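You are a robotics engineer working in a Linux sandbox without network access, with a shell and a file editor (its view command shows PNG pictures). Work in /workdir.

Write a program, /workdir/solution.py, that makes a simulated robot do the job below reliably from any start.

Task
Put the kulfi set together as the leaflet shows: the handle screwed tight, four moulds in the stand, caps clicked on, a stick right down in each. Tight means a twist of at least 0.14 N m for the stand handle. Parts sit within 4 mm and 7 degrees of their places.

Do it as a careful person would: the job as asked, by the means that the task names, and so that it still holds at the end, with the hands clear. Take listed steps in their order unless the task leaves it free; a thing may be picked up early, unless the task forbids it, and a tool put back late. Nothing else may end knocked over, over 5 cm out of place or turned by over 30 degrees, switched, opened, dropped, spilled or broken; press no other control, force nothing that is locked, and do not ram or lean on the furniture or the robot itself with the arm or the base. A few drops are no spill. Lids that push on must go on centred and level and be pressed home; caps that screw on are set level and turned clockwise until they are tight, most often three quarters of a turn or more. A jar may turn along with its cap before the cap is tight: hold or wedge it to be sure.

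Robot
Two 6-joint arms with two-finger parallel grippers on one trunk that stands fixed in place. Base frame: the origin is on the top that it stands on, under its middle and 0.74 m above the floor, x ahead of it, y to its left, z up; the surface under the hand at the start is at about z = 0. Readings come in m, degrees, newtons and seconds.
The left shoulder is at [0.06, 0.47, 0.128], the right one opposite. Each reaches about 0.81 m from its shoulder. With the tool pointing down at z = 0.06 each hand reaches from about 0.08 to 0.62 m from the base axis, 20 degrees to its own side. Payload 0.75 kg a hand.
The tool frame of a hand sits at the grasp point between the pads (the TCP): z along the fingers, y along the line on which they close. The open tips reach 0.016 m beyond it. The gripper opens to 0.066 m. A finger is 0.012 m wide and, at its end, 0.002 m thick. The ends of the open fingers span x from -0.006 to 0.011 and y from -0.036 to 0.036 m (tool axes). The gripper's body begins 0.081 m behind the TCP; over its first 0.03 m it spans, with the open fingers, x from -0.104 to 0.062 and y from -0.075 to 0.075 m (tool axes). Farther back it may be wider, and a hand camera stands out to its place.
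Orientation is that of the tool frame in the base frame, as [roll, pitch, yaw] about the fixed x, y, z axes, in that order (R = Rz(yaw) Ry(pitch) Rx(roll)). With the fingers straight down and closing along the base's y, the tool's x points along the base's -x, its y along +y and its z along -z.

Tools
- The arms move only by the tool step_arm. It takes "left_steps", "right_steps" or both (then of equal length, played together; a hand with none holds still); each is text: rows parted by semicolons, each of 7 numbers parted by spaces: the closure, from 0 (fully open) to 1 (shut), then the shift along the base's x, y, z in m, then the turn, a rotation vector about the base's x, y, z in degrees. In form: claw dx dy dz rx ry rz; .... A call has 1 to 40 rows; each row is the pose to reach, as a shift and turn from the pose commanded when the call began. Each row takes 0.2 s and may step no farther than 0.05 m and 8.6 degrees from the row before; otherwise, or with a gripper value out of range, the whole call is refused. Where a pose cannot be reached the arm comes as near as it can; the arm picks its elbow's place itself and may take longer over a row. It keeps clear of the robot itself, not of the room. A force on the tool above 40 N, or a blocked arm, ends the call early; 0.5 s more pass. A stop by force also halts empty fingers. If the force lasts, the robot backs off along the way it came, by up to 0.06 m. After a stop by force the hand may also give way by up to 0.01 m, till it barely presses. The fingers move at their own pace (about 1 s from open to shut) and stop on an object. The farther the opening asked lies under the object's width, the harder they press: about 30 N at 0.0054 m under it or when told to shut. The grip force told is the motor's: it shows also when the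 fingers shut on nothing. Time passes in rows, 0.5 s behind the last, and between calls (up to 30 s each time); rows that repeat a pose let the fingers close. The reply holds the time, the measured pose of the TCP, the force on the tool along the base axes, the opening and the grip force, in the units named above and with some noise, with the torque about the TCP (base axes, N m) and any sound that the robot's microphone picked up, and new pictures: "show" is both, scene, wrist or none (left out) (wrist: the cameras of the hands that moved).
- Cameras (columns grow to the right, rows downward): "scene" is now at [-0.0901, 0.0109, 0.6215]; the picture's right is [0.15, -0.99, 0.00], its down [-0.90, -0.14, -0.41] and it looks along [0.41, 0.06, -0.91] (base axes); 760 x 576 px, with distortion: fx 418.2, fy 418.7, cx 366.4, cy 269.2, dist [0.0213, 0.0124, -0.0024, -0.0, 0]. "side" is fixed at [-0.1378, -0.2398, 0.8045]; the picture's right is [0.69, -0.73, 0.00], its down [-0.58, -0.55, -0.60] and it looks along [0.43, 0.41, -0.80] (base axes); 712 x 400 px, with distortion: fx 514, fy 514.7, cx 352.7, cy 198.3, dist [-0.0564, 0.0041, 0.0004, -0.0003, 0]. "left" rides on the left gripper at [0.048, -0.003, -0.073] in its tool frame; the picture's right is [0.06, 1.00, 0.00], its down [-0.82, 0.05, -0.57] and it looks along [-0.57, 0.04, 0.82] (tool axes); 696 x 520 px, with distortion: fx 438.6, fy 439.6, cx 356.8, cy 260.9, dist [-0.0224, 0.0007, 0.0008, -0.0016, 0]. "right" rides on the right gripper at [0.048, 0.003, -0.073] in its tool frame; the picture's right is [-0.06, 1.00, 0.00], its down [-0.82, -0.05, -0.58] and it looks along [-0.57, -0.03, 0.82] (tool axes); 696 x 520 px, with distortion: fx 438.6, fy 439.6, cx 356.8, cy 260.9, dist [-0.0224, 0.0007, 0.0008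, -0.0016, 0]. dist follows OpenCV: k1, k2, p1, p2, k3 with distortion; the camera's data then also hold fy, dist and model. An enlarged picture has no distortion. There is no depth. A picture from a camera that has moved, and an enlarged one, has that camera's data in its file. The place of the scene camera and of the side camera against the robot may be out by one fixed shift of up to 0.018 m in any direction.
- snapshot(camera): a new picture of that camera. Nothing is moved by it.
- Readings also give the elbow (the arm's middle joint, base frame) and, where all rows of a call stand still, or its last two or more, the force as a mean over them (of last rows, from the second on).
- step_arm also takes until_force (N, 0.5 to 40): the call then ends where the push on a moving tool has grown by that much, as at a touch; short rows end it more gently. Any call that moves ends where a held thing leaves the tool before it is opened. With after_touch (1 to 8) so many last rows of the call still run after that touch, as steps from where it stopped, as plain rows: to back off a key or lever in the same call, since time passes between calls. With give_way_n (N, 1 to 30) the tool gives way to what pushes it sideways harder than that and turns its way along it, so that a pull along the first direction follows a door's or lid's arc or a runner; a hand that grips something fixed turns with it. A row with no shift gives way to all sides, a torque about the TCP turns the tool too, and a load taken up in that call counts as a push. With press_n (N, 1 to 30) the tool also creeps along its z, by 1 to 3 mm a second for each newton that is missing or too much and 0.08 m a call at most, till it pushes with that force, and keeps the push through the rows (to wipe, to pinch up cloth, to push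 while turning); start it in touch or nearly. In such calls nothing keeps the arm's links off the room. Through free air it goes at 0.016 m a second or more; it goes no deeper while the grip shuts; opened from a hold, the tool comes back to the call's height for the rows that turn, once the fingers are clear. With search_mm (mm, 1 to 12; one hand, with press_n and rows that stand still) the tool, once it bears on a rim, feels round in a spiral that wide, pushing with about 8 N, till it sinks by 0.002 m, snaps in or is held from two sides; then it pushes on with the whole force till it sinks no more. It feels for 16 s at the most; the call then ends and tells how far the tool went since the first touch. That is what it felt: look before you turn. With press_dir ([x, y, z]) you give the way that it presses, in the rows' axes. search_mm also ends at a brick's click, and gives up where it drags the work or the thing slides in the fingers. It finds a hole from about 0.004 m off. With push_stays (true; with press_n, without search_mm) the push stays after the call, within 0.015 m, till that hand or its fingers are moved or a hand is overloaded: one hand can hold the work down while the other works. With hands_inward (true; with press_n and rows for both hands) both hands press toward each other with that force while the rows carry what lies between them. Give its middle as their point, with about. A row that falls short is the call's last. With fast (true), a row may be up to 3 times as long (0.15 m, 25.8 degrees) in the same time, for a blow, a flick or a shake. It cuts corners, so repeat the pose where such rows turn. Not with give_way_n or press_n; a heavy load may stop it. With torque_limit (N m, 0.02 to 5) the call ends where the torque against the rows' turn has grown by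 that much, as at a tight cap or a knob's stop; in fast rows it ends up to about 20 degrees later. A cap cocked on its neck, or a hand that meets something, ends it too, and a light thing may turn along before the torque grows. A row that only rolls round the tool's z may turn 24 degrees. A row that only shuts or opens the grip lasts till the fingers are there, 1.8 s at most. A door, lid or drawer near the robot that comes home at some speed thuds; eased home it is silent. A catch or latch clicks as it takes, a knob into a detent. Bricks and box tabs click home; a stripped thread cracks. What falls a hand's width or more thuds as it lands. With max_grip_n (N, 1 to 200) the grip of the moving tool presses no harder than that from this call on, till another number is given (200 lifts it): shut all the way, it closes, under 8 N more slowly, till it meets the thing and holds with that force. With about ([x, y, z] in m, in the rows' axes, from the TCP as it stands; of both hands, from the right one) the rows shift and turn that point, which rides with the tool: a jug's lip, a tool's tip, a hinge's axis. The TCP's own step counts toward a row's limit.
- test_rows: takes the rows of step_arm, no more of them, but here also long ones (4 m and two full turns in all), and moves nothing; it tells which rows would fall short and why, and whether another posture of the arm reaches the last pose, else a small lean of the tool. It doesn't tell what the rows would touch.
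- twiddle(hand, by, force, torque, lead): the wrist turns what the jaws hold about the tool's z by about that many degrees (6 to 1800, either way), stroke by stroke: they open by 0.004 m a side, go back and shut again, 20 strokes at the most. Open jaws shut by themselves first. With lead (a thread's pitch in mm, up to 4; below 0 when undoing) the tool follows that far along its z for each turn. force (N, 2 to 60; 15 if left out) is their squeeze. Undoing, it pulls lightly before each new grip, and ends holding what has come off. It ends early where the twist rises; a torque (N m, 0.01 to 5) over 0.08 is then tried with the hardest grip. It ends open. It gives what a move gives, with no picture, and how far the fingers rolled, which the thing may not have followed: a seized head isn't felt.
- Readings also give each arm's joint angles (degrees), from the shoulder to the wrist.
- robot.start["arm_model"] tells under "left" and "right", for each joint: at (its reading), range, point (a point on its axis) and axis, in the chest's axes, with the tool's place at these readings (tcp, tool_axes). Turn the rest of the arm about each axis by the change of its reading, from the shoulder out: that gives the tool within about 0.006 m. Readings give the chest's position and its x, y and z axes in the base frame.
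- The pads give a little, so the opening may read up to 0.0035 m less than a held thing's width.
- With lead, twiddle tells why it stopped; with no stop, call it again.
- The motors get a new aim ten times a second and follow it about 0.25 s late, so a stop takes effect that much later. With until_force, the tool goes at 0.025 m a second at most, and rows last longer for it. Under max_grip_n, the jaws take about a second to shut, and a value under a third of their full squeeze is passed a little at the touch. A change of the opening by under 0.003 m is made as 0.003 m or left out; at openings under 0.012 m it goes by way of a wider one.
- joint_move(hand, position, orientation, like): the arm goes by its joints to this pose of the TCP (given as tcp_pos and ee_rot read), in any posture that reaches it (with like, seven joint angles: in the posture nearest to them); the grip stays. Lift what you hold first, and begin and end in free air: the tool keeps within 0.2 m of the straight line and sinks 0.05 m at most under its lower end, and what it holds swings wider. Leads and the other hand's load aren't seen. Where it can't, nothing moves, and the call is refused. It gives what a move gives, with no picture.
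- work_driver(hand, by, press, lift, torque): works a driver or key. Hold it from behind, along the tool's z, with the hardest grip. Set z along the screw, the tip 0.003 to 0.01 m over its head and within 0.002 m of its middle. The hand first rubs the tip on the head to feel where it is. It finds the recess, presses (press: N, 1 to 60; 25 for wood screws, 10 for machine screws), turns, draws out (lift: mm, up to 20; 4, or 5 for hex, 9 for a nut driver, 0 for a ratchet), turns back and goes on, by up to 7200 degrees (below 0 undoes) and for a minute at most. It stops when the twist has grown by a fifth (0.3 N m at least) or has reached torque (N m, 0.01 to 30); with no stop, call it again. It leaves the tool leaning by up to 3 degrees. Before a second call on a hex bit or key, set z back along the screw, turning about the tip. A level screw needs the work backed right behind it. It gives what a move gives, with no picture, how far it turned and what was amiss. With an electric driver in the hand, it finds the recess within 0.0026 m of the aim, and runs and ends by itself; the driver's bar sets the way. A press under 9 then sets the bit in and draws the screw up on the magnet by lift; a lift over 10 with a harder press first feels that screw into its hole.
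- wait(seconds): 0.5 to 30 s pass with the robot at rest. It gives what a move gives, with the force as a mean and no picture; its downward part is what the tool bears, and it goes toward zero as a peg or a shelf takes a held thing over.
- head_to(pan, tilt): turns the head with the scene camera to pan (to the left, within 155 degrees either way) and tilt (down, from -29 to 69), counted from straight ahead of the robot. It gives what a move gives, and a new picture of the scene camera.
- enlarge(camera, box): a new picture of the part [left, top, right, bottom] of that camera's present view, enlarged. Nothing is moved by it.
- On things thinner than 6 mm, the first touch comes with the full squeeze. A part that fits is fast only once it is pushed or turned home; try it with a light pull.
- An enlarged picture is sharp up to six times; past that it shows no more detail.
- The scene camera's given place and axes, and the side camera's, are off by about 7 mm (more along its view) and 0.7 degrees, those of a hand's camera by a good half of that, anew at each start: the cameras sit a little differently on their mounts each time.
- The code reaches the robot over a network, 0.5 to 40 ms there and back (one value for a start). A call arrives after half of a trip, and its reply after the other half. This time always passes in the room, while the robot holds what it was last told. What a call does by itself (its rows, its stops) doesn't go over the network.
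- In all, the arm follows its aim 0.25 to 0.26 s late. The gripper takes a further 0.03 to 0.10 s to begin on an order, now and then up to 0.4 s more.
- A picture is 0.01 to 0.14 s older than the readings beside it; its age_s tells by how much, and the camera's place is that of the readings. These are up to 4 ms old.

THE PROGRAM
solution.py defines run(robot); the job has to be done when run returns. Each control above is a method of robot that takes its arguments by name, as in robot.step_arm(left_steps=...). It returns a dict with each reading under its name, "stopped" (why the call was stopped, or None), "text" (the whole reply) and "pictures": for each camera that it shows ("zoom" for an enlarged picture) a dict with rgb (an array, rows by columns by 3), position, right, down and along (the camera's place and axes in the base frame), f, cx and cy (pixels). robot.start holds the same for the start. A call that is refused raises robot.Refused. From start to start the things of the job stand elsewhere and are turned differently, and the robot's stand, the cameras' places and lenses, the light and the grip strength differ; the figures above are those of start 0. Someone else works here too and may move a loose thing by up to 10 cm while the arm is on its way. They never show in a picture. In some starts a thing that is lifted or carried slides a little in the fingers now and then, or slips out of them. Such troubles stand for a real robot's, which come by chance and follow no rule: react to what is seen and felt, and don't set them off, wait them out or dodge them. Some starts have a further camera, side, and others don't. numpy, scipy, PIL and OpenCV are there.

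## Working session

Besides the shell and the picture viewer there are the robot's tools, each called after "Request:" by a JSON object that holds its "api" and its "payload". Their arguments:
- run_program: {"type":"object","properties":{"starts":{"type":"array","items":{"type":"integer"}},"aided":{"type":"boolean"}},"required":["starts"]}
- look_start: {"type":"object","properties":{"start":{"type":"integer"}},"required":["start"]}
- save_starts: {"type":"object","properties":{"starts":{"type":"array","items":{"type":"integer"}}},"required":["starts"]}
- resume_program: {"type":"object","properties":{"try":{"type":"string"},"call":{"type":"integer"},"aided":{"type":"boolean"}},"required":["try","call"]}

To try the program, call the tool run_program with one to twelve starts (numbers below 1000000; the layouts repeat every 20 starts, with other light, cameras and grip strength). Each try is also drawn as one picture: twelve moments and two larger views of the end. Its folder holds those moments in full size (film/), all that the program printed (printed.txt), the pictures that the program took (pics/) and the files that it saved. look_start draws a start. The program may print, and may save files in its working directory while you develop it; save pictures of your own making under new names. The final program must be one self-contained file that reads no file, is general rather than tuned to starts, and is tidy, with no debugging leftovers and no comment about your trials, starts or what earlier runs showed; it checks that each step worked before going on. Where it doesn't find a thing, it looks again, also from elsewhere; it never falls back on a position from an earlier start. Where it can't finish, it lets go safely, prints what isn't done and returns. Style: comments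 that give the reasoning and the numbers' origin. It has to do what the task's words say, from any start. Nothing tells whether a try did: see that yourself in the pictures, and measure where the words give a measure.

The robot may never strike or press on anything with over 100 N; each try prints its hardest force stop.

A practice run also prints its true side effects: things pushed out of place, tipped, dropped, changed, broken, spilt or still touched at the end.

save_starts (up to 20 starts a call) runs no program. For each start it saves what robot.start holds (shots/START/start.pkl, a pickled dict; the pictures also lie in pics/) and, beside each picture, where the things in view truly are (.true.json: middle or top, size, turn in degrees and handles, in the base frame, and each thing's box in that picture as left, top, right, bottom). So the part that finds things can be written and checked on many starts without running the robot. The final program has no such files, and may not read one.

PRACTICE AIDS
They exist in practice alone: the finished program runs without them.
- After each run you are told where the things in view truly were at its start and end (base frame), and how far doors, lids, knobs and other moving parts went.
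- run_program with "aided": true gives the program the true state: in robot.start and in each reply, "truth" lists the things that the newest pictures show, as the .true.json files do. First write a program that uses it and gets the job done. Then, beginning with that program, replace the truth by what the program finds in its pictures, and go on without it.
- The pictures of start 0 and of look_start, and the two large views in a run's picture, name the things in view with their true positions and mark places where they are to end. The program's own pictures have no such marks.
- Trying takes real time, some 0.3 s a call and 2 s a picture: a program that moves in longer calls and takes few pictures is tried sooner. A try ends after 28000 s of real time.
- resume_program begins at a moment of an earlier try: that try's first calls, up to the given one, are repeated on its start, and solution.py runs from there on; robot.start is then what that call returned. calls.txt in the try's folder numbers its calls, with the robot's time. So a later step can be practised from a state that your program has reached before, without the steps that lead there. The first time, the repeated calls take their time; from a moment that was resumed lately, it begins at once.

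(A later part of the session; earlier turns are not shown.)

```bash
cd /workdir; ls; ls src dev; wc -l src/*; cat dev/full.sh dev/drill.sh dev/res.sh dev/build.py
```

```text
dev
m.png
m0.png
m1.png
mont.py
pics
runs
shots
solution.py
solution_024.py
src
src_v1
src_v2
src_v3
src_v4
start0
dev:
__pycache__
a1.py
a2.py
a3.py
a4.py
a5.py
a6.py
a7.py
a8.py
b1.py
b2.py
b3.py
build.py
c1.py
c2.py
cal1.pkl
drill.sh
ed.py
fing.pkl
full.sh
g1.py
g2.py
g3.py
g4.py
h1.py
harness.py
kin0.py
l2.py
l3.py
leads.py
lg.sh
lib0.py
mock.py
pic.py
plot.py
r1.py
res.sh
s1.py
s10.py
s2.py
s3.py
s4.py
s5.py
s6.py
s7.py
s8.py
s9.py
t1.py
t2.py
t3.py
t4.py
vis0.py
x1.py
x2.py

src:
p1_base.py
p2_arm.py
p3_room.py
p4_sense.py
p5_find.py
p6_cell.py
p7_hands.py
p8_job.py
   546 src/p1_base.py
   334 src/p2_arm.py
   199 src/p3_room.py
   146 src/p4_sense.py
   125 src/p5_find.py
   272 src/p6_cell.py
   236 src/p7_hands.py
   340 src/p8_job.py
  2198 total
#!/bin/bash
cat > /workdir/solution.py <<F
import sys; sys.path.insert(0,'/workdir/dev')
from harness import *
def run(robot):
    Job(Rec(robot)).work()
F
#!/bin/bash
cat > /workdir/solution.py <<G
import sys; sys.path.insert(0,'/workdir/dev')
from harness import *
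def run(robot):
    job = Job(Rec(robot)); n = int(os.getcwd().split('start')[-1].split('/')[0])
    kind = ['handle', 'mould', 'cap', 'stick'][n % 4]
    drill(job, kind, 3, n, kind == 'handle')
    job.work()
G
#!/bin/bash
# res.sh run call : writes a solution.py that goes on from that checkpoint
cat > /workdir/solution.py <<F
import sys; sys.path.insert(0,'/workdir/dev')
from harness import *
def run(robot):
    restore('/workdir/runs/$1/ck_$2.pkl', Rec(robot)).work()
F
import glob, re, sys
def source(): return ''.join(open(f).read() for f in sorted(glob.glob('/workdir/src/p*.py')))
def clean():
    return ''.join(l for l in source().splitlines(True) if not re.match(r'\s*(note|compare|checkpoint|tell_truth)\(', l))
if __name__ == '__main__':
    s = clean(); compile(s, 'solution.py', 'exec'); open('/workdir/solution.py', 'w').write(s)
    print(len(s.splitlines()), 'lines; long:', [i + 1 for i, l in enumerate(s.splitlines()) if len(l) > 120])
```

```bash
cd /workdir; cat src/p1_base.py
```

```text
"""Puts the kulfi set together in the leaflet's order: handle, four moulds, four caps, four sticks.

The cameras give no depth, so each thing is a known shape whose edges are fitted to the pictures.
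The arms' readings are some millimetres and degrees out, so the arms and the head are first
calibrated on the stand; after that each grip and each insertion is aimed from a close look.
Every step is checked by sight, touch or sound. A check that fails raises Trouble, upon which the
hands are cleared, the table is looked over again, and the work goes on from what is seen there.
"""
import collections
import copy
import itertools

import cv2
import numpy as np
from scipy.optimize import least_squares
from scipy.sparse.csgraph import dijkstra
from scipy.spatial.distance import cdist
from scipy.spatial.transform import Rotation

MM = 1e-3
DEG = np.pi / 180
X, Y, Z = np.eye(3)


class Trouble(Exception):
    """A step did not work out: the scene has to be looked at afresh."""


def first(item):
    return item[0]


def second(item):
    return item[1]


# ---------------------------------------------------------------------------------------------
# Poses: 4 x 4 matrices; small differences between them as (shift, rotation vector), base axes
# ---------------------------------------------------------------------------------------------

def rot(vector):
    return cv2.Rodrigues(np.asarray(vector, float))[0]


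def pose(R=None, p=(0, 0, 0)):
    T = np.eye(4)
    if R is not None:
        T[:3, :3] = R
    T[:3, 3] = p
    return T


def shift(p):
    return pose(None, p)


def lifted(T, height):
    return shift(height * Z) @ T


def spin(angle):
    return pose(rot(angle * Z))


def inv(T):
    return pose(T[:3, :3].T, -T[:3, :3].T @ T[:3, 3])


def place(T, points):
    """Points moved by a pose, or one point moved by each of many poses."""
    return np.asarray(points) @ np.swapaxes(T[..., :3, :3], -1, -2) + T[..., :3, 3]


def nudge(T, step):
    return pose(rot(step[3:]) @ T[:3, :3], T[:3, 3] + step[:3])


def gap(A, B):
    """The step that nudges pose A onto pose B."""
    return np.r_[B[:3, 3] - A[:3, 3], Rotation.from_matrix(B[:3, :3] @ A[:3, :3].T).as_rotvec()]


def turned_about(point, vector):
    return shift(point) @ pose(rot(vector)) @ shift(-point)


def unit(v):
    return v / (np.linalg.norm(v, axis=-1, keepdims=True) + 1e-12)


def angle_between(a, b):
    return np.arccos(np.clip(unit(a) @ unit(b), -1, 1))


def swing(a, b):
    """The shortest rotation that takes direction a to direction b."""
    return rot(unit(np.cross(a, b)) * angle_between(a, b))


def heading_of(v):
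    return np.arctan2(v[1], v[0])


def on_table(T):
    """The same place and turn, but level and on the table top."""
    return shift(T[:3, 3] * (1, 1, 0)) @ spin(heading_of(T[:3, 0]))


def hand_axes(heading, tilt):
    """Fingers down but for a lean towards the heading; they close level, the camera is behind."""
    return rot(heading * Z) @ rot(-tilt * Y) @ np.diag([-1.0, 1.0, -1.0])


def belief(across, along, tilt, twist, R=np.eye(3), pivot=np.zeros(3)):
    """Information matrix of a pose that is known to these tolerances about the z axis of R.

    The shifts are those of the pivot, a point given from the pose's origin in base axes.
    """
    at_pivot = np.eye(6)
    at_pivot[:3, 3:] = np.cross(np.eye(3), pivot).T
    axes = np.kron(np.eye(2), R.T) @ at_pivot
    return axes.T @ np.diag(np.array([across, across, along, tilt, tilt, twist]) ** -2.0) @ axes


# ---------------------------------------------------------------------------------------------
# Shapes
# ---------------------------------------------------------------------------------------------

RIM, SIDE = 1, 2    # a profile's corner shows as a circle; the band after it shows as an outline


def outside(*excess):
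    """Distance to a box or cylinder, from how far a point lies beyond it along each of its axes."""
    excess = np.array(excess)
    return np.linalg.norm(np.maximum(excess, 0), axis=0) + np.minimum(excess.max(axis=0), 0)


class Turned:
    """A body made of solids of revolution, each (x, y, profile of (radius, height, flags)) in mm.

    `bulk` is a few cylinders (x, y, radius, bottom, top) round it, for keeping clear of it.
    """

    def __init__(self, solids, bulk):
        self.solids = solids
        self.corners = np.array([(x, y, r, z) for x, y, row in solids for r, z, _ in row]) * MM
        self.flags = np.array([flag for _, _, row in solids for _, _, flag in row])
        ends = np.cumsum([len(row) for _, _, row in solids]) - 1
        self.bands = np.setdiff1d(np.arange(len(self.flags)), ends)
        self.bulk = np.array(bulk) * MM
        self.skin = np.array([(x + r * np.cos(a), y + r * np.sin(a), z) for x, y, r, bottom, top in self.bulk
                              for z in np.linspace(bottom, top, 2 + int((top - bottom) / (14 * MM)))
                              for a in np.linspace(0, 2 * np.pi, 3 + int(r / (2.5 * MM)), endpoint=False)])
        self.height = self.corners[:, 3].max()
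        self.middle = self.height / 2 * Z
        self.size = np.linalg.norm(self.skin - self.middle, axis=1).max()

    def distance(self, points):
        x, y, z = points.T[:, :, None]
        cx, cy, radius, bottom, top = self.bulk.T
        return outside(np.hypot(x - cx, y - cy) - radius, np.maximum(bottom - z, z - top)).min(axis=1)

    def edges(self, eye, step):
        """Points on the edges that show from the eye, and the edges' directions there."""
        points, tangents = [], []
        for x, y, r, z in self.corners[self.flags & RIM > 0]:
            a = np.linspace(0, 2 * np.pi, max(10, int(2 * np.pi * r / step)), endpoint=False)
            points.append(np.c_[x + r * np.cos(a), y + r * np.sin(a), np.full(len(a), z)])
            tangents.append(np.c_[-np.sin(a), np.cos(a), np.zeros(len(a))])
        for i in np.flatnonzero(self.flags & SIDE):
            (x, y, r0, z0), (_, _, r1, z1) = self.corners[i:i + 2]
            to_eye = eye[:2] - (x, y)
            cosine = (r0 + (r1 - r0) / (z1 - z0) * (eye[2] - z0)) / (np.hypot(*to_eye) + 1e-9)
            if abs(cosine) >= 1:
                continue
            count = max(2, int(abs(z1 - z0) / step))
            for a in heading_of(to_eye) + np.arccos(cosine) * np.array([1, -1]):
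                out = np.array([np.cos(a), np.sin(a), 0])
                line = (r1 - r0) * out + (z1 - z0) * Z
                points.append((x, y, z0) + r0 * out + np.outer(np.arange(0.5, count) / count, line))
                tangents.append(np.tile(unit(line), (count, 1)))
        points, tangents = np.concatenate(points), np.concatenate(tangents)
        shown = ~self.hides(eye, points)
        return points[shown], tangents[shown]

    def hides(self, eye, points):
        """Whether the ray from the eye meets one of the body's cones or flats before the point."""
        rays = unit(points - eye)
        reach = np.linalg.norm(points - eye, axis=1)[:, None] - 0.4 * MM
        dx, dy, dz = rays.T[:, :, None]
        x, y, r0, z0 = self.corners[self.bands].T
        r1, z1 = self.corners[self.bands + 1, 2:].T
        ox, oy, flat = eye[0] - x, eye[1] - y, z0 == z1
        with np.errstate(all='ignore'):
            t = (z0 - eye[2]) / dz
            r = np.hypot(ox + t * dx, oy + t * dy)
            hit = flat & ((r - r0) * (r - r1) <= 0) & (t > 0) & (t < reach)
            slope = (r1 - r0) / (z1 - z0)
            r = r0 + slope * (eye[2] - z0)
            a = dx ** 2 + dy ** 2 - (slope * dz) ** 2
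            b = ox * dx + oy * dy - r * slope * dz
            root = np.sqrt(b ** 2 - a * (ox ** 2 + oy ** 2 - r ** 2))
            for t in ((-b - root) / a, (-b + root) / a):
                z = eye[2] + t * dz
                hit |= ~flat & ((z - z0) * (z - z1) <= 0) & (t > 0) & (t < reach)
        return hit.any(axis=1)


class Wires:
    """A body known only by some straight edges, each a pair of points in mm."""

    def __init__(self, lines):
        self.lines = np.array(lines, float) * MM
        self.middle = self.lines.mean(axis=(0, 1))
        self.size = np.linalg.norm(self.lines - self.middle, axis=2).max()

    def edges(self, eye, step):
        points, tangents = [], []
        for a, b in self.lines:
            count = max(4, int(np.linalg.norm(b - a) / step))
            points.append(a + np.outer(np.arange(1, count) / count, b - a))
            tangents.append(np.tile(unit(b - a), (count - 1, 1)))
        return np.concatenate(points), np.concatenate(tangents)


class Furniture(Wires):
    """A thing that is only kept clear of: edges to find it by, and boxes (two corners, mm) round it.

    The first box is its floor or body, the others stand on that.
    """

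    def __init__(self, lines, boxes):
        super().__init__(lines)
        boxes = np.array(boxes) * MM
        self.low, self.high = boxes.min(axis=1), boxes.max(axis=1)
        self.boxes = np.array([list(itertools.product(*box.T)) for box in boxes])
        self.skin = np.concatenate(self.boxes)
        self.size = np.linalg.norm(self.skin - self.middle, axis=1).max()

    def distance(self, points):
        excess = np.maximum(self.low - points[:, None], points[:, None] - self.high)
        return outside(*np.moveaxis(excess, -1, 0)).min(axis=1)

    def hides(self, eye, points):
        """As for a turned body; a point that only just dips into a box is taken to rest on it."""
        rays = unit(points - eye)[:, None] + 1e-9
        a, b = (self.low - eye) / rays, (self.high - eye) / rays
        enter, leave = np.minimum(a, b).max(axis=2), np.maximum(a, b).min(axis=2)
        reach = np.linalg.norm(points - eye, axis=1)[:, None] - 6 * MM
        return ((0 < enter) & (enter < leave) & (enter < reach)).any(axis=1)


def frame_lines(x, y, z, corner=0):
    """The sides of a level rectangle with these half sizes, less its rounded corners."""
    return np.array([[(-x + corner, side * y, z), (x - corner, side * y, z)] for side in (1, -1)]
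                    + [[(side * x, -y + corner, z), (side * x, y - corner, z)] for side in (1, -1)], float)


def tray_with(x, y, lines, boxes):
    """A tray of these half sizes and what is built on it. Its floor is 4 mm thick, its rim 5 by 12 mm."""
    rims = ([[(-x, side * y, 0), (x, side * (y - 5), 12)] for side in (1, -1)]
            + [[(side * x, -y, 0), (side * (x - 5), y, 12)] for side in (1, -1)])
    return Furniture([*frame_lines(x, y, 1, 12), *frame_lines(x, y, 11, 12), *lines],
                     [[(-x, -y, 0), (x, y, 4)], *rims, *boxes])


# The parts' sizes, in mm, were measured by fitting these profiles to close pictures from many
# sides. Each part's z is its axis, pointing up once it is in its place, from z = 0 at its foot.
RINGS = [(51 * np.cos(a), 51 * np.sin(a)) for a in np.array([45, 135, 225, 315]) * DEG]
STAND = Turned(
    [(0, 0, [(75.7, 0, RIM), (75.7, 4, RIM), (9, 4, RIM | SIDE), (9, 50, 0), (13, 50, 0),
             (13, 54, RIM), (3, 54, SIDE), (3, 62, 0), (2, 63, RIM), (0, 63, 0)])]
    + [(x, y, [(18.1, 50, RIM), (22.3, 50, RIM), (22.3, 53.4, 0), (22, 54, RIM), (19.1, 54, RIM),
               (18.1, 53.2, 0), (18.1, 50, 0)]) for x, y in RINGS]
    + [(x, y, [(17.6, 4, RIM), (17.6, 9, RIM), (15.8, 9, RIM), (12.8, 6, 0), (12.8, 4, RIM)])
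       for x, y in RINGS],
    [(0, 0, 76, 0, 9), (0, 0, 13, 0, 54), (0, 0, 3, 54, 63)]
    + [(x * share, y * share, radius, 50, 54) for x, y in RINGS for share, radius in ((1, 22.3), (0.4, 6))])
HANDLE = Turned(
    [(0, 0, [(0, 0, 0), (9.5, 0, RIM | SIDE), (9.5, 11.6, RIM), (5, 16.2, RIM | SIDE), (5, 100, 0),
             (13.7, 103, RIM | SIDE), (13.7, 119, 0), (12.1, 121, RIM), (0, 121, 0)])],
    [(0, 0, 9.5, 0, 16), (0, 0, 5, 16, 100), (0, 0, 14, 100, 121)])
MOULD = Turned(
    [(0, 0, [(0, 0, 0), (11, 0, RIM | SIDE), (20, 74, SIDE), (20, 88, RIM), (19, 88, RIM),
             (19, 74, 0), (10.4, 4.4, 0), (0, 4.4, 0)])],
    [(0, 0, 14, 0, 24), (0, 0, 17, 24, 49), (0, 0, 20, 49, 88)])
CAP = Turned(
    [(0, 0, [(3.3, 11, RIM), (21, 11, 0), (21, 0, RIM), (23.8, 0, RIM | SIDE), (23.8, 12.9, 0),
             (22.9, 14, RIM), (7.7, 14, RIM | SIDE), (7.7, 22, RIM), (5.4, 22, RIM), (3.3, 15, 0),
             (3.3, 11, 0)])],
    [(0, 0, 24, 0, 14), (0, 0, 8, 14, 22)])
STICK = Turned(
    [(0, 0, [(0, 0, 0), (1.7, 0, RIM), (2.5, 1.5, SIDE), (2.5, 133.5, 0), (1.7, 135, RIM),
             (0, 135, 0)])],
    [(0, 0, 2.5, 0, 135)])
# One tray carries a block with four holes for the sticks and a peg for the handle, the other a
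# pair of cradles for each mould.
HOLES, PEG = [(x, -65) for x in (-95, -50, -5, 40)], (98, -65)
CRADLES = [(x, y) for x in (-64, 64) for y in (-40, 40)]
CAP_TRAY = tray_with(135, 115, frame_lines(87.5, 15.5, 36) + (-27.5, -65, 0),
                     [[(-115, -80.5, 0), (60, -49.5, 36)], [(95, -68, 0), (101, -62, 16)]])
MOULD_TRAY = tray_with(135, 95, [], [[(x + along - 3, y - half, 0), (x + along + 3, y + half, 26)]
                                     for x, y in CRADLES for along, half in ((-30.5, 25), (34.5, 32))])
# The leaflet is found by its outline and the lines between its drawings.
LEAFLET = Furniture([[(0, y, low), (0, y, high)] for y, low, high in (
    (-210, 0, 290), (210, 0, 290), (101, 7, 269), (0, 138, 269), (-101, 138, 269), (-50, 7, 138))]
    + [[(0, -202, z), (0, 202, z)] for z in (0, 138, 269)], [[(-2, -212, -5), (42, 212, 305)]])
SHAPES = {'leaflet': LEAFLET, 'cap tray': CAP_TRAY, 'mould tray': MOULD_TRAY,
          'stand': STAND, 'handle': HANDLE, 'mould': MOULD, 'cap': CAP, 'stick': STICK}
# Where the parts end up, in mm in the stand's frame, in the order of the leaflet's steps.
SEATS = {'handle': [(0, 0, 54)], 'mould': [(x, y, 4) for x, y in RINGS],
         'cap': [(x, y, 82) for x, y in RINGS], 'stick': [(x, y, 8.4) for x, y in RINGS]}


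def finger_corners(opening):
    """Corners of both fingers in the tool's frame, in mm: per finger its tip, waist and root.

    The tip and the waist were fitted to the hand cameras' pictures at several openings.
    """
    levels = [(15, -0.6, 9.3, 0, 1.4), (-25, -15.1, 17.3, 4, 19.3), (-50, -23, 23, 4, 24)]
    return np.array([[(x, side * (opening / 2 / MM - 0.4 + y), z) for z, x0, x1, y0, y1 in levels
                      for x in (x0, x1) for y in (y0, y1)] for side in (1, -1)])


def finger_edges(opening):
    """The fingers' outline as their own camera sees it."""
    return Wires([(f[a], f[b]) for f in finger_corners(opening) for a, b in [(3, 7), (0, 4), (0, 2)]])


class Part:
    """One thing of the set: where it is, and whether a hand holds it or it is in its place."""

    def __init__(self, kind, T):
        self.kind, self.shape, self.T = kind, SHAPES[kind], T
        self.arm = self.grip = None     # the arm that holds it, and how
        self.seat = None        # which of its kind's seats it has on the stand, once it is there
        self.fast = False       # whether it is also screwed or clicked home, where that is needed
        self.stray = None       # until it has been seen from close by: the picture that showed it astray

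    def centre(self):
        return place(self.T, self.shape.middle)

    def is_like(self, other):
        return (self.kind == other.kind and np.linalg.norm(self.centre() - other.centre()) < 8 * MM
                and abs(self.T[:3, 2] @ other.T[:3, 2]) > np.cos(12 * DEG))

    def sits_on(self, seat):
        """Whether it is in a seat of this pose. Until driven home, caps and handle rest 3 to 5 mm high."""
        off = self.centre() - place(seat, self.shape.middle)
        return np.hypot(*off[:2]) < 6 * MM and abs(off[2]) < 7 * MM and angle_between(self.T[:3, 2], Z) < 7 * DEG


# ---------------------------------------------------------------------------------------------
# Seeing: a shape's edges are drawn into a picture and slid onto the edges found there
# ---------------------------------------------------------------------------------------------

def in_sight(eye, points, parts):
    """Which of the points none of the parts hides from the eye."""
    shown, rays = np.ones(len(points), bool), unit(points - eye)
    for part in parts:
        near = shown & (np.linalg.norm(np.cross(rays, part.centre() - eye), axis=1) < part.shape.size)
        if near.any():
            local = inv(part.T)
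            shown[near] = ~part.shape.hides(place(local, eye), place(local, points[near]))
    return shown


class View:
    """A picture without its distortion, and the pose T of the camera that took it."""

    def __init__(self, picture, T=None):
        self.f = np.array([picture['f'], picture.get('fy', picture['f'])])
        self.c = np.array([picture['cx'], picture['cy']])
        self.size = np.array(picture['rgb'].shape[1::-1])
        rgb = picture['rgb']
        if 'dist' in picture:
            K = np.array([[self.f[0], 0, self.c[0]], [0, self.f[1], self.c[1]], [0, 0, 1]])
            maps = cv2.initUndistortRectifyMap(K, np.array(picture['dist'], float), None, K,
                                               tuple(map(int, self.size)), cv2.CV_32FC1)
            rgb = cv2.remap(rgb, *maps, cv2.INTER_CUBIC, borderMode=cv2.BORDER_REPLICATE)
        self.rgb = cv2.GaussianBlur(rgb.astype(np.float32), (0, 0), 0.6)
        self.T = camera_pose(picture) if T is None else T
        self.masked = np.zeros(rgb.shape[:2], bool)     # pixels hidden by the robot itself
        self.changed = None                             # pixels that differ from an earlier picture
        self.maps = {}

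    def pixels(self, points):
        local = place(inv(self.T), points)
        return local[..., :2] / np.maximum(local[..., 2:], 5 * MM) * self.f + self.c

    def rays(self, pixels):
        flat = (np.asarray(pixels) - self.c) / self.f
        return np.concatenate([flat, np.ones_like(flat[..., :1])], axis=-1) @ self.T[:3, :3].T

    def on_level(self, pixels, height):
        rays = self.rays(pixels)
        return self.T[:3, 3] + rays * (height - self.T[2, 3]) / rays[..., 2:]

    def pixel_size(self, point):
        return np.linalg.norm(point - self.T[:3, 3]) / self.f[0]

    def inside(self, pixels, border=4):
        return ((pixels > border) & (pixels < self.size - 1 - border)).all(axis=-1)

    def silhouette(self, points, margin=0):
        """The pixels that the convex body with these corners covers."""
        hull = cv2.convexHull(np.clip(self.pixels(points), -8000, 8000).astype(np.int32))
        covered = cv2.fillConvexPoly(np.zeros(self.masked.shape, np.uint8), hull, 1)
        return cv2.polylines(covered, [hull], True, 1, 2 * margin + 1) > 0

    def at(self, image, points):
        columns, rows = self.pixels(points).astype(int).T
        return image[rows, columns]

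    def shows(self, points, others):
        """Which points are in the picture, and hidden neither by the robot nor by the other parts."""
        shown = self.inside(self.pixels(points))
        shown[shown] = ~self.at(self.masked, points[shown])
        shown[shown] = in_sight(self.T[:3, 3], points[shown], others)
        return shown

    def outline(self, shape, T, others=(), spacing=4):
        """The shape's edge points that this picture shows, their pixels and the edges' normals."""
        step = spacing * self.pixel_size(place(T, shape.middle))
        points, tangents = shape.edges(place(inv(T), self.T[:3, 3]), step)
        points, tangents = place(T, points), tangents @ T[:3, :3].T
        pixels = self.pixels(points)
        along = (self.pixels(points + 0.1 * step * tangents) - pixels) / (0.1 * spacing)
        # A foreshortened edge keeps fewer of its points.
        kept = np.diff(np.linalg.norm(along, axis=1).clip(max=1).cumsum().round(), prepend=0) > 0
        kept[kept] = self.shows(points[kept], others)
        return points[kept], pixels[kept], unit(along[kept])[:, ::-1] * (1, -1)

    def focused(self, region):
        """A copy with all edges blurred away but those in and near this region."""
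        solid = (cv2.blur(region.astype(np.float32), (5, 5)) > 0.5).astype(np.float32)
        near = cv2.GaussianBlur(cv2.dilate(solid, np.ones((25, 25))), (0, 0), 3)
        view = copy.copy(self)
        view.rgb, view.maps = cv2.blendLinear(self.rgb, cv2.blur(self.rgb, (41, 41)), near, 1 - near), {}
        return view

    def match(self, pixels, normals, blur):
        """How far along each normal the picture's edge lies, and how sure that is (0 to 1).

        All edges within a few `blur` pixels get a vote, so none has to be chosen too early.
        """
        reach = max(3, 2.5 * blur) + 2
        offsets = np.arange(-reach, reach + 0.1, 0.5)
        profile = 0
        for aside in (-1.5, 0, 1.5):
            at = (pixels + aside * normals[:, ::-1] * (1, -1))[:, None] + offsets[:, None] * normals[:, None]
            profile += cv2.remap(self.rgb, at.astype(np.float32), None, cv2.INTER_LINEAR,
                                 borderMode=cv2.BORDER_REPLICATE) / 3
        slope = np.linalg.norm(profile[:, 2:] - profile[:, :-2], axis=2)
        a, b, c = slope[:, :-2], slope[:, 1:-1], slope[:, 2:]
        peak = (b > a) & (b >= c)
        where = offsets[2:-2] + 0.25 * peak * (a - c) / np.minimum(a - 2 * b + c, -1e-6)
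        # A slope of 8 grey levels a pixel counts half: the grain stays well under that.
        votes = peak * b ** 2 / (b ** 2 + 8 ** 2) * np.exp(-0.5 * (where / blur) ** 2)
        total = votes.sum(axis=1)
        return (votes * where).sum(axis=1) / (total + 1e-9), total / (total + 0.2)

    def edge_maps(self, shrink):
        """For eight directions, how much edge of that direction each pixel has over its surround."""
        if shrink not in self.maps:
            small = cv2.resize(self.rgb, None, fx=1 / shrink, fy=1 / shrink, interpolation=cv2.INTER_AREA)
            gx, gy = (cv2.Sobel(small, cv2.CV_32F, *order, scale=0.25) for order in ((1, 0), (0, 1)))
            xx, xy, yy = (gx * gx).sum(axis=2), (gx * gy).sum(axis=2), (gy * gy).sum(axis=2)
            self.maps[shrink] = []
            for a in np.arange(8) * np.pi / 8:
                share = np.cos(a) ** 2 * xx + np.sin(2 * a) * xy + np.sin(a) ** 2 * yy
                edge = (share / (xx + yy + 1e-6)) ** 4 * (xx + yy) / (xx + yy + 15 ** 2)
                edge = cv2.GaussianBlur(edge.astype(np.float32), (0, 0), 1)
                self.maps[shrink].append(edge - cv2.GaussianBlur(edge, (0, 0), 6))
        return self.maps[shrink]


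def camera_pose(picture):
    axes = np.array([picture['right'], picture['down'], picture['along']], float).T
    return pose(Rotation.from_matrix(axes).as_matrix(), picture['position'])


def slide(view, shape, guesses, reach, others=(), level=True, shrink=2):
    """Slides each guessed pose up to `reach` pixels to where it meets the most edges: merit and pose.

    A slid pose keeps its height if `level`, else it swings round the camera.
    """
    k = int(reach / shrink) + 1
    maps = [np.pad(edge, k + 1) for edge in view.edge_maps(shrink)]
    for T in guesses:
        _, pixels, normals = view.outline(shape, T, others, spacing=4 * shrink)
        if len(pixels) < 10:
            yield 0, T
            continue
        directions = np.round(np.arctan2(normals[:, 1], normals[:, 0]) * 8 / np.pi).astype(int) % 8
        total = np.zeros((2 * k + 1, 2 * k + 1), np.float32)
        for (u, v), d in zip(np.round((pixels + 0.5) / shrink + 0.5).astype(int), directions):
            total += maps[d][v:v + 2 * k + 1, u:u + 2 * k + 1]
        middle, eye = place(T, shape.middle), view.T[:3, 3]
        pixel = view.pixels(middle) + (np.array(np.unravel_index(total.argmax(), total.shape)[::-1]) - k) * shrink
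        if level:
            move = shift(view.on_level(pixel, middle[2]) - middle)
        else:
            move = shift(eye) @ pose(swing(middle - eye, view.rays(pixel))) @ shift(-eye)
        yield total.max() / np.sqrt(len(pixels)), move @ T     # what chance gives grows with the root


def search(*arguments, **options):
    """The slid poses, the best first."""
    return [T for _, T in sorted(slide(*arguments, **options), key=first, reverse=True)]


# A fitted pose, the share of its edge points that were found, and the number of these points.
Fit = collections.namedtuple('Fit', 'T share count')


def evidence(found, chance=0.45):
    """Edge points found beyond the share that chance gives, so a large fit beats a small, lucky one."""
    return (found.share - chance) * found.count


def fit(views, shape, T, trust, expected=None, others=(), blurs=(4, 3, 2, 1.5, 1, 1)):
    """Pulls pose T onto the pictures' edges.

    `trust` is the information matrix that holds it to the expected pose (T itself if not given).
    """
    expected = T if expected is None else expected
    for blur in np.repeat(blurs, 2):
        H, g, weights = trust.copy(), trust @ gap(T, expected), []
        for view in views:
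            points, pixels, normals = view.outline(shape, T, others)
            if len(points) < 5:
                continue
            miss, weight = view.match(pixels, normals, blur)
            local = place(inv(view.T), points)
            slant = -(normals * local[:, :2]).sum(axis=1) / local[:, 2]
            push = view.f[0] / local[:, 2:] * np.c_[normals, slant] @ view.T[:3, :3].T
            J = np.c_[push, np.cross(points - T[:3, 3], push)]
            weights.append(weight)
            weight = weight / (2 * blur) ** 2       # neighbouring points err together
            H += J.T @ (J * weight[:, None])
            g += J.T @ (weight * miss)
        if sum(map(len, weights)) < 15:
            return Fit(T, 0.0, 0)
        T, weights = nudge(T, np.linalg.solve(H, g)), np.concatenate(weights)
    return Fit(T, weights.mean(), len(weights))
```

```bash
cd /workdir; cat src/p2_arm.py
```

```text
# ---------------------------------------------------------------------------------------------
# An arm: where its tool truly is, and how to bring it somewhere in spite of its soft joints
# ---------------------------------------------------------------------------------------------

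OPEN = 0.066
JOINTS = [0, 1, 3, 4, 5, 6]     # the third of the seven readings belongs to no joint
# Measured from commands and readings: a joint rests up to STICTION short of its command. For each
# N m of the arm's weight on it, that grows by BINDING and the joint droops by DROOP.
STICTION = np.array([0.30, 0.05, 0.20, 0.08, 0.10, 0.24]) * DEG
BINDING = np.array([0, 0.095, 0.095, 0, 0, 0]) * DEG
DROOP = np.array([0, 0.175, 0.16, 0.8, 0.4, 0.3]) * DEG
# A joint's torque (N m) per radian that its command leads it.
STIFFNESS = np.array([50, 290, 260, 45, 60, 11.5])
# What calibration finds, and how large each is likely to be: joint offsets, bending per N m,
# shifts of the shoulder and of the fingers, and the camera's shift and turn on its mount.
OFFSETS, BENDING, BASE, TOOL, MOUNT = slice(0, 6), slice(6, 12), slice(12, 15), slice(15, 18), slice(18, 24)
ERROR_SIZES = np.r_[np.array([0.7, 1, 1, 2.5, 2.5, 2.5]) * DEG, np.array([0.01, 0.1, 0.2, 0.4, 0.2, 0.2]) * DEG,
                    np.full(6, 1 * MM), np.full(3, 4 * MM), np.full(3, 0.3 * DEG)]
# Balls (x, y, z, radius; mm, tool frame) that cover the hand behind its fingers: the rail, the
# small camera, the large camera housing opposite it, the motor and the wrist.
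HAND_BALLS = np.array(
    [(x, y, -84, 14) for x in (-11, 11) for y in range(-63, 64, 18)]
    + [(52, 0, -79, 13), (35, 0, -86, 8), (-80, 0, -108, 28), (-45, 0, -118, 16), (0, 0, -115, 30),
       (0, 0, -160, 36), (0, 0, -200, 42)]) * MM
LIMB_BALLS = 12                 # so many more, of 45 mm, cover the upper arm and the forearm


def turns(axis, angles):
    """Rotation matrices about a coordinate axis (0, 1 or 2), for any array of angles."""
    R = np.zeros(np.shape(angles) + (3, 3))
    i, j = (axis + 1) % 3, (axis + 2) % 3
    R[..., axis, axis] = 1
    R[..., i, i] = R[..., j, j] = np.cos(angles)
    R[..., j, i] = np.sin(angles)
    R[..., i, j] = -np.sin(angles)
    return R


class Arm:
    """Joint values q are the motors' readings; poses T are the tool's true ones unless 'read'."""

    def __init__(self, link, side):
        self.link, self.side = link, side
        start = link.robot.start
        model = start['arm_model'][side]
        points = np.array(model['point'])[JOINTS]
        self.sign = model['axis'][0][2]         # the two arms are mirror images
        self.shoulder = points[1] + start['chest position']
        upper = points[2] - points[1]
        self.lengths = np.linalg.norm([upper, points[4] - points[2], model['tcp'] - points[4]], axis=1)
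        self.crook = np.arccos(upper[2] / self.lengths[0]) - model['at'][1] * DEG
        self.low, self.high = np.array(model['range'])[JOINTS].T * DEG
        # Stay off the stops, the stretched elbow and the straight wrist, where the arm loses a motion.
        self.low = np.maximum(self.low + 8 * DEG, [-np.pi, -np.pi, self.crook + 16 * DEG, -np.pi, 14 * DEG, -np.pi])
        self.high = self.high - np.array([8, 8, 18, 8, 8, 8]) * DEG
        self.given_mount = inv(self.read_pose()) @ camera_pose(start['pictures'][side])
        self.errors = np.zeros(len(ERROR_SIZES))
        self.closure = 0.0
        self.held = None
        self.way_out = None         # while the hand is in among things: the pose to withdraw to
        self.known = None, None     # the reading from which the joints were last worked out, and they
        self.command = self.undrooped(self.joints())    # the joint values of the commanded pose
        self.slack = np.zeros(6)    # how far each command leads its joint, droop aside

    # -- readings

    def read_pose(self):
        R = Rotation.from_euler('xyz', self.link.reading[self.side + '_ee_rot'], degrees=True)
        return pose(R.as_matrix(), self.link.reading[self.side + '_tcp_pos'])

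    def joints(self):
        """The joints' readings, refined by the tool's place, which is told more finely."""
        if self.known[0] is not self.link.reading:
            q = np.array(self.link.reading[self.side + '_joint angles'])[JOINTS] * DEG
            weights = np.repeat([1 / (0.1 * MM), 1 / (0.05 * DEG)], 3)
            J = self.jacobian(q) * weights[:, None]
            miss = gap(self.chain(q)[0], self.read_pose()) * weights
            self.known = self.link.reading, q + np.linalg.solve(J.T @ J + np.eye(6) / (0.04 * DEG) ** 2, J.T @ miss)
        return self.known[1]

    def opening(self):
        return self.link.reading[self.side + '_gripper_width']

    # -- kinematics

    def chain(self, q):
        """The tool's pose as read, the joints' axes and a point on each; q may be many rows."""
        q = np.moveaxis(q, -1, 0)
        waist = turns(2, self.sign * q[0])
        elbow = self.shoulder + self.lengths[0] * (waist @ turns(1, q[1] + self.crook))[..., 2]
        forearm = waist @ turns(1, q[1] + q[2] - np.pi / 2)
        wrist = elbow + self.lengths[1] * forearm[..., 0]
        rolled = forearm @ turns(0, self.sign * q[3])
        hand = rolled @ turns(1, q[4]) @ turns(0, self.sign * q[5]) @ turns(1, np.pi / 2)
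        T = np.zeros(q.shape[1:] + (4, 4))
        T[..., :3, :3], T[..., :3, 3], T[..., 3, 3] = hand, wrist + self.lengths[2] * hand[..., 2], 1
        axes = [self.sign * waist[..., 2], waist[..., 1], waist[..., 1], self.sign * forearm[..., 0],
                rolled[..., 1], self.sign * hand[..., 2]]
        shoulder = self.shoulder + 0 * elbow
        return T, np.stack(axes, -2), np.stack([shoulder, shoulder, elbow, wrist, wrist, wrist], -2)

    def jacobian(self, q):
        T, axes, points = self.chain(q)
        return np.r_[np.cross(axes, T[:3, 3] - points).T, axes.T]

    def weight_torques(self, q):
        """Gravity's torque on each joint, from the usual link masses (kg) of this kind of arm."""
        T, axes, points = self.chain(q)
        shoulder, elbow, wrist = np.moveaxis(points[..., 1:4, :], -2, 0)
        masses = [(1, 0.79, 0.13 * shoulder + 0.87 * elbow), (2, 0.73, 0.38 * elbow + 0.62 * wrist),
                  (5, 0.70, T[..., :3, 3] + T[..., :3, :3] @ [-0.02, 0, -0.1])]
        return sum((np.arange(6) <= last) * -9.81 * mass
                   * np.cross(axes, centre[..., None, :] - points)[..., 2] for last, mass, centre in masses)

    def true_chain(self, q, errors=None):
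        e = self.errors if errors is None else errors
        T, _, points = self.chain(q + e[OFFSETS] + e[BENDING] * self.weight_torques(q))
        return shift(e[BASE]) @ T @ shift(e[TOOL]), points + e[BASE]

    def tool(self, q=None):
        return self.true_chain(self.joints() if q is None else q)[0]

    def mount(self, errors=None):
        return nudge(self.given_mount, (self.errors if errors is None else errors)[MOUNT])

    def solve(self, T, beyond=0.0):
        """The readings at which the tool truly has pose T, or None if that is out of easy reach."""
        T = shift(-self.errors[BASE]) @ T @ shift(-self.errors[TOOL])
        upper, fore, hand = self.lengths
        wrist = T[:3, 3] - hand * T[:3, 2] - self.shoulder
        cosine = (wrist @ wrist - upper ** 2 - fore ** 2) / (2 * upper * fore)
        if abs(cosine) > 1:
            return None
        bend, heading = np.arccos(cosine), heading_of(wrist)
        lean = angle_between(wrist, Z) - np.arctan2(fore * np.sin(bend), upper + fore * cosine)
        forearm = turns(2, heading) @ turns(1, lean + bend - np.pi / 2)
        M = forearm.T @ T[:3, :3] @ turns(1, -np.pi / 2)
        q = np.array([self.sign * heading, lean - self.crook, bend + self.crook,
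                      self.sign * np.arctan2(M[1, 0], -M[2, 0]), np.arccos(np.clip(M[0, 0], -1, 1)),
                      self.sign * np.arctan2(M[0, 1], M[0, 2])]) - self.errors[OFFSETS]
        if (q < self.low - beyond).any() or (q > self.high + beyond).any():
            return None
        return q - self.errors[BENDING] * self.weight_torques(q)

    def reach(self, T):
        """As solve, for a motion under way: it may use up the reserve that planning leaves."""
        q = self.solve(T, 7 * DEG)
        if q is None:
            raise Trouble(f'the {self.side} arm cannot reach {T[:3, 3].round(3)}')
        return q

    def rest_posture(self, heading=None):
        """Drawn in, high, and turned outwards: out of the head's view and of the other arm's way."""
        heading = np.sign(self.shoulder[1]) * 15 * DEG if heading is None else heading
        out = np.array([np.cos(heading), np.sin(heading), 0])
        return self.reach(pose(hand_axes(heading, 0), self.shoulder * (1, 1, 0) + 0.24 * out + 0.28 * Z))

    def solve_line(self, A, B, count):
        """Joint values along the straight way from pose A to pose B, or None."""
        step = gap(A, B)
        path = [self.solve(nudge(A, step * t)) for t in np.linspace(0, 1, count + 1)]
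        if any(q is None for q in path) or np.abs(np.diff(path, axis=0)).max() > 60 * DEG:
            return None

    def balls(self, path, opening):
        """Balls that cover fingers, hand and arm along a path: centres (rows, balls, 3) and radii."""
        T, points = self.true_chain(np.atleast_2d(path))
        corners = finger_corners(opening).reshape(2, 3, 4, 3) * MM
        fingers = np.concatenate([(a + t * (b - a)).reshape(-1, 3) for a, b, ts in (
            (corners[:, 0], corners[:, 1], (0, 0.17, 0.35, 0.55, 0.78)),
            (corners[:, 1], corners[:, 2], (0, 0.4, 0.8, 1.3, 1.7))) for t in ts])
        local = np.r_[fingers, HAND_BALLS[:, :3]]
        hand = np.einsum('nij,mj->nmi', T[:, :3, :3], local) + T[:, None, :3, 3]
        t = np.linspace(0.2, 1, LIMB_BALLS // 2)[:, None]
        limbs = [points[:, None, a] * (1 - t) + points[:, None, a + 1] * t for a in (1, 2)]
        # The farther from the fingertips, the more a small error of the tool's tilt counts.
        radii = np.r_[0.06 * (15 * MM - fingers[:, 2]), HAND_BALLS[:, 3] + 4 * MM, np.full(LIMB_BALLS, 45 * MM)]
        return np.concatenate([hand] + limbs, axis=1), radii

    # -- motion

    def undrooped(self, q):
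        return q - DROOP * self.weight_torques(q)

    def stiction(self, q):
        return STICTION + BINDING * np.abs(self.weight_torques(q))

    def anchor(self):
        """Rows count from a commanded pose that is never told; a joint move sets it to a known one."""
        self.command, self.slack = self.undrooped(self.joints()), np.zeros(6)
        T = self.chain(self.command)[0]
        self.link.call('joint_move', hand=self.side, position=T[:3, 3].tolist(),
                       orientation=Rotation.from_matrix(T[:3, :3]).as_euler('xyz', degrees=True).tolist(),
                       like=np.insert(self.command / DEG, 2, 0).tolist())

    def send(self, goals, leads):
        """Runs the joints through `goals`, each command leading its goal by the `leads` row."""
        commands = self.undrooped(np.r_[[self.joints()], goals]) + np.r_[[self.slack], leads]
        commands += self.command - commands[0]
        aims = self.chain(commands)[0]
        rows = [aims[0]]
        for T in aims[1:]:
            last, step = rows[-1], gap(rows[-1], T)
            count = int(max(np.linalg.norm(step[:3]) / 0.048, np.linalg.norm(step[3:]) / (8.3 * DEG))) + 1
            rows += [nudge(last, step * (i + 1) / count) for i in range(count)]
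        for first in range(0, len(rows) - 1, 40):
            steps = [gap(rows[first], T) / np.repeat([1, DEG], 3) for T in rows[first + 1:first + 41]]
            text = ';'.join(' '.join(f'{value:.6f}' for value in (self.closure, *step)) for step in steps)
            reply = self.link.call('step_arm', **{self.side + '_steps': text})
            if reply['stopped']:
                self.command, self.slack = self.undrooped(self.joints()), np.zeros(6)
                return reply
        self.command, self.slack = commands[-1], leads[-1] + goals[-1] - self.joints()
        return reply

    def follow(self, path):
        """Runs through free air along joint values, each command led on by its joint's stiction."""
        start = anchor = self.joints()
        leads, lead = [], self.slack.clip(-1.6 * self.stiction(start), 1.6 * self.stiction(start))
        for q, stiction in zip(path, self.stiction(np.array(path))):
            moved, way = np.abs(q - anchor) > 0.03 * DEG, np.sign(q - anchor)
            lead = np.where(moved, way * (way * lead).clip(0.9 * stiction, 1.6 * stiction), lead)
            anchor = np.where(moved, q, anchor)
            leads.append(lead)
        reply = self.send(np.array(path), np.array(leads))
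        if reply['stopped']:
            raise Trouble(f'the {self.side} arm was stopped: {reply["stopped"]}')
        # A joint that did move now trails by just its stiction, whatever was reckoned before.
        way = np.sign(lead)
        went = way * self.joints() - (way * np.r_[[start], path]).min(axis=0) > 0.1 * DEG
        self.slack = np.where(went, way * stiction, self.slack)

    def travel(self, corners, speed=0.16):
        """Goes through joint values in straight joint moves that start and end gently."""
        path = []
        for a, b in zip([self.joints()] + list(corners), corners):
            T = self.tool(a + np.outer(np.linspace(0, 1, 9), b - a))
            steps = np.array([gap(A, B) for A, B in zip(T, T[1:])])
            rows = 8 * max(np.linalg.norm(steps[:, :3], axis=1).max() / (0.2 * speed),
                           np.linalg.norm(steps[:, 3:], axis=1).max() / (7 * DEG))
            t = np.linspace(0, 1, int(1.15 * rows) + 3)[1:]
            path += list(a + np.outer(t - 0.15 * np.sin(2 * np.pi * t) / (2 * np.pi), b - a))
        self.follow(path)

    def glide(self, T, speed=0.05):
        """Moves the tool straight to pose T."""
        start = self.tool()
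        step = gap(start, T)
        count = int(max(np.linalg.norm(step[:3]) / (0.2 * speed), np.linalg.norm(step[3:]) / (6 * DEG))) + 2
        self.follow([self.reach(nudge(start, step * t)) for t in np.linspace(0, 1, count + 1)[1:]])

    def settle(self, T, point=np.zeros(3), depth=2.5 * MM):
        """Creeps up on pose T until `point`, given in the tool's frame, is where it should be.

        The big joints move in jerks of 2 to 3 mm, so the last bit is left to the wrist alone. The wrist
        jerks too, by about 1 mm, so the demand is eased with every try.
        """
        allowed = np.r_[1 * MM, 1 * MM, depth, np.full(3, 1.5 * DEG)]
        for enough in np.linspace(1.2, 2.6, 12):
            q, now = self.joints(), self.tool()
            miss = gap(now @ shift(point), T @ shift(point)) / allowed
            if np.linalg.norm(miss) < enough:
                return
            _, axes, points = self.chain(q)
            wrist = np.r_[np.cross(axes, place(now, point) - points).T, axes.T][:, 3:] / allowed[:, None]
            turn = np.linalg.lstsq(wrist, miss, rcond=None)[0]
            if np.linalg.norm(miss - wrist @ turn) < enough - 0.2:
                self.send([q + np.r_[0, 0, 0, 0.7 * turn]] * 2, [self.slack * (0, 0, 0, 1, 1, 1)] * 2)
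            else:
                self.follow([q + 0.6 * (self.reach(T) - q)] * 2)

    def leaning(self, force):
        """The leads that make the tool bear down with this force; stiction eats up to 5 N of it."""
        return -force * self.jacobian(self.joints())[2] / STIFFNESS

    def press(self, force, T):
        return self.send([self.reach(T)] * 3, [self.leaning(force)] * 3)

    def relax(self):
        self.send([self.joints()] * 2, [np.zeros(6)] * 2)

    def roll(self, to, force=0):
        """Rolls the hand clockwise, seen from the wrist, to this angle; returns the twist it then feels."""
        q = self.joints()
        goals = np.linspace(q, np.r_[q[:5], self.sign * to], int(abs(to - self.sign * q[5]) / (8 * DEG)) + 2)[1:]
        reply = self.send(goals, [self.leaning(force)] * len(goals))
        if reply['stopped']:
            raise Trouble(f'the {self.side} hand was stopped in a roll: {reply["stopped"]}')
        return abs(reply[self.side + '_ft_torque'][2])

    def jaws(self, opening):
        """Sets the fingers; an opening of 0 grips with the full force."""
        self.closure = float(np.clip(1 - opening / OPEN, 0, 1))
        text = ';'.join([f'{self.closure:.4f} 0 0 0 0 0 0'] * 3)
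        self.link.call('step_arm', **{self.side + '_steps': text})

    def look(self):
        """A picture from this hand's camera, with its own fingers left out."""
        picture = self.link.call('snapshot', camera=self.side)['pictures'][self.side]
        tool = self.tool()
        view = View(picture, tool @ self.mount())
        for finger in finger_corners(self.opening()):
            view.masked |= view.silhouette(place(tool, finger * MM), 6)
        return view

    def mask(self, view):
        """Marks the pixels that this arm covers in another camera's picture."""
        centres, radii = self.balls(self.joints(), OPEN)
        ball = unit(np.array(list(itertools.product((-1, 0, 1), repeat=3)), float))
        bodies = [centre + radius * ball for centre, radius in zip(centres[0], radii) if radius > 10 * MM]
        bodies += [self.shoulder * (1, 1, 0) + 0.12 * ball, self.shoulder + 0.07 * ball]
        for body in [*bodies, *place(self.tool(), finger_corners(self.opening()) * MM)]:
            view.masked |= view.silhouette(body, 4)


class Link:
    """The robot's controls, with the latest readings kept at hand."""

    def __init__(self, robot):
        self.robot, self.reading = robot, robot.start
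        self.snaps = 0      # how often a cap has been heard to snap home

    def call(self, control, **arguments):
        try:
            reply = getattr(self.robot, control)(**arguments)
        except self.robot.Refused as refusal:
            raise Trouble(f'{control} was refused: {refusal}') from refusal
        if 'left_tcp_pos' in reply:
            self.reading = reply
        self.snaps += any(line.startswith('heard') and 'snap' in line for line in reply['text'].splitlines())
        return reply
```

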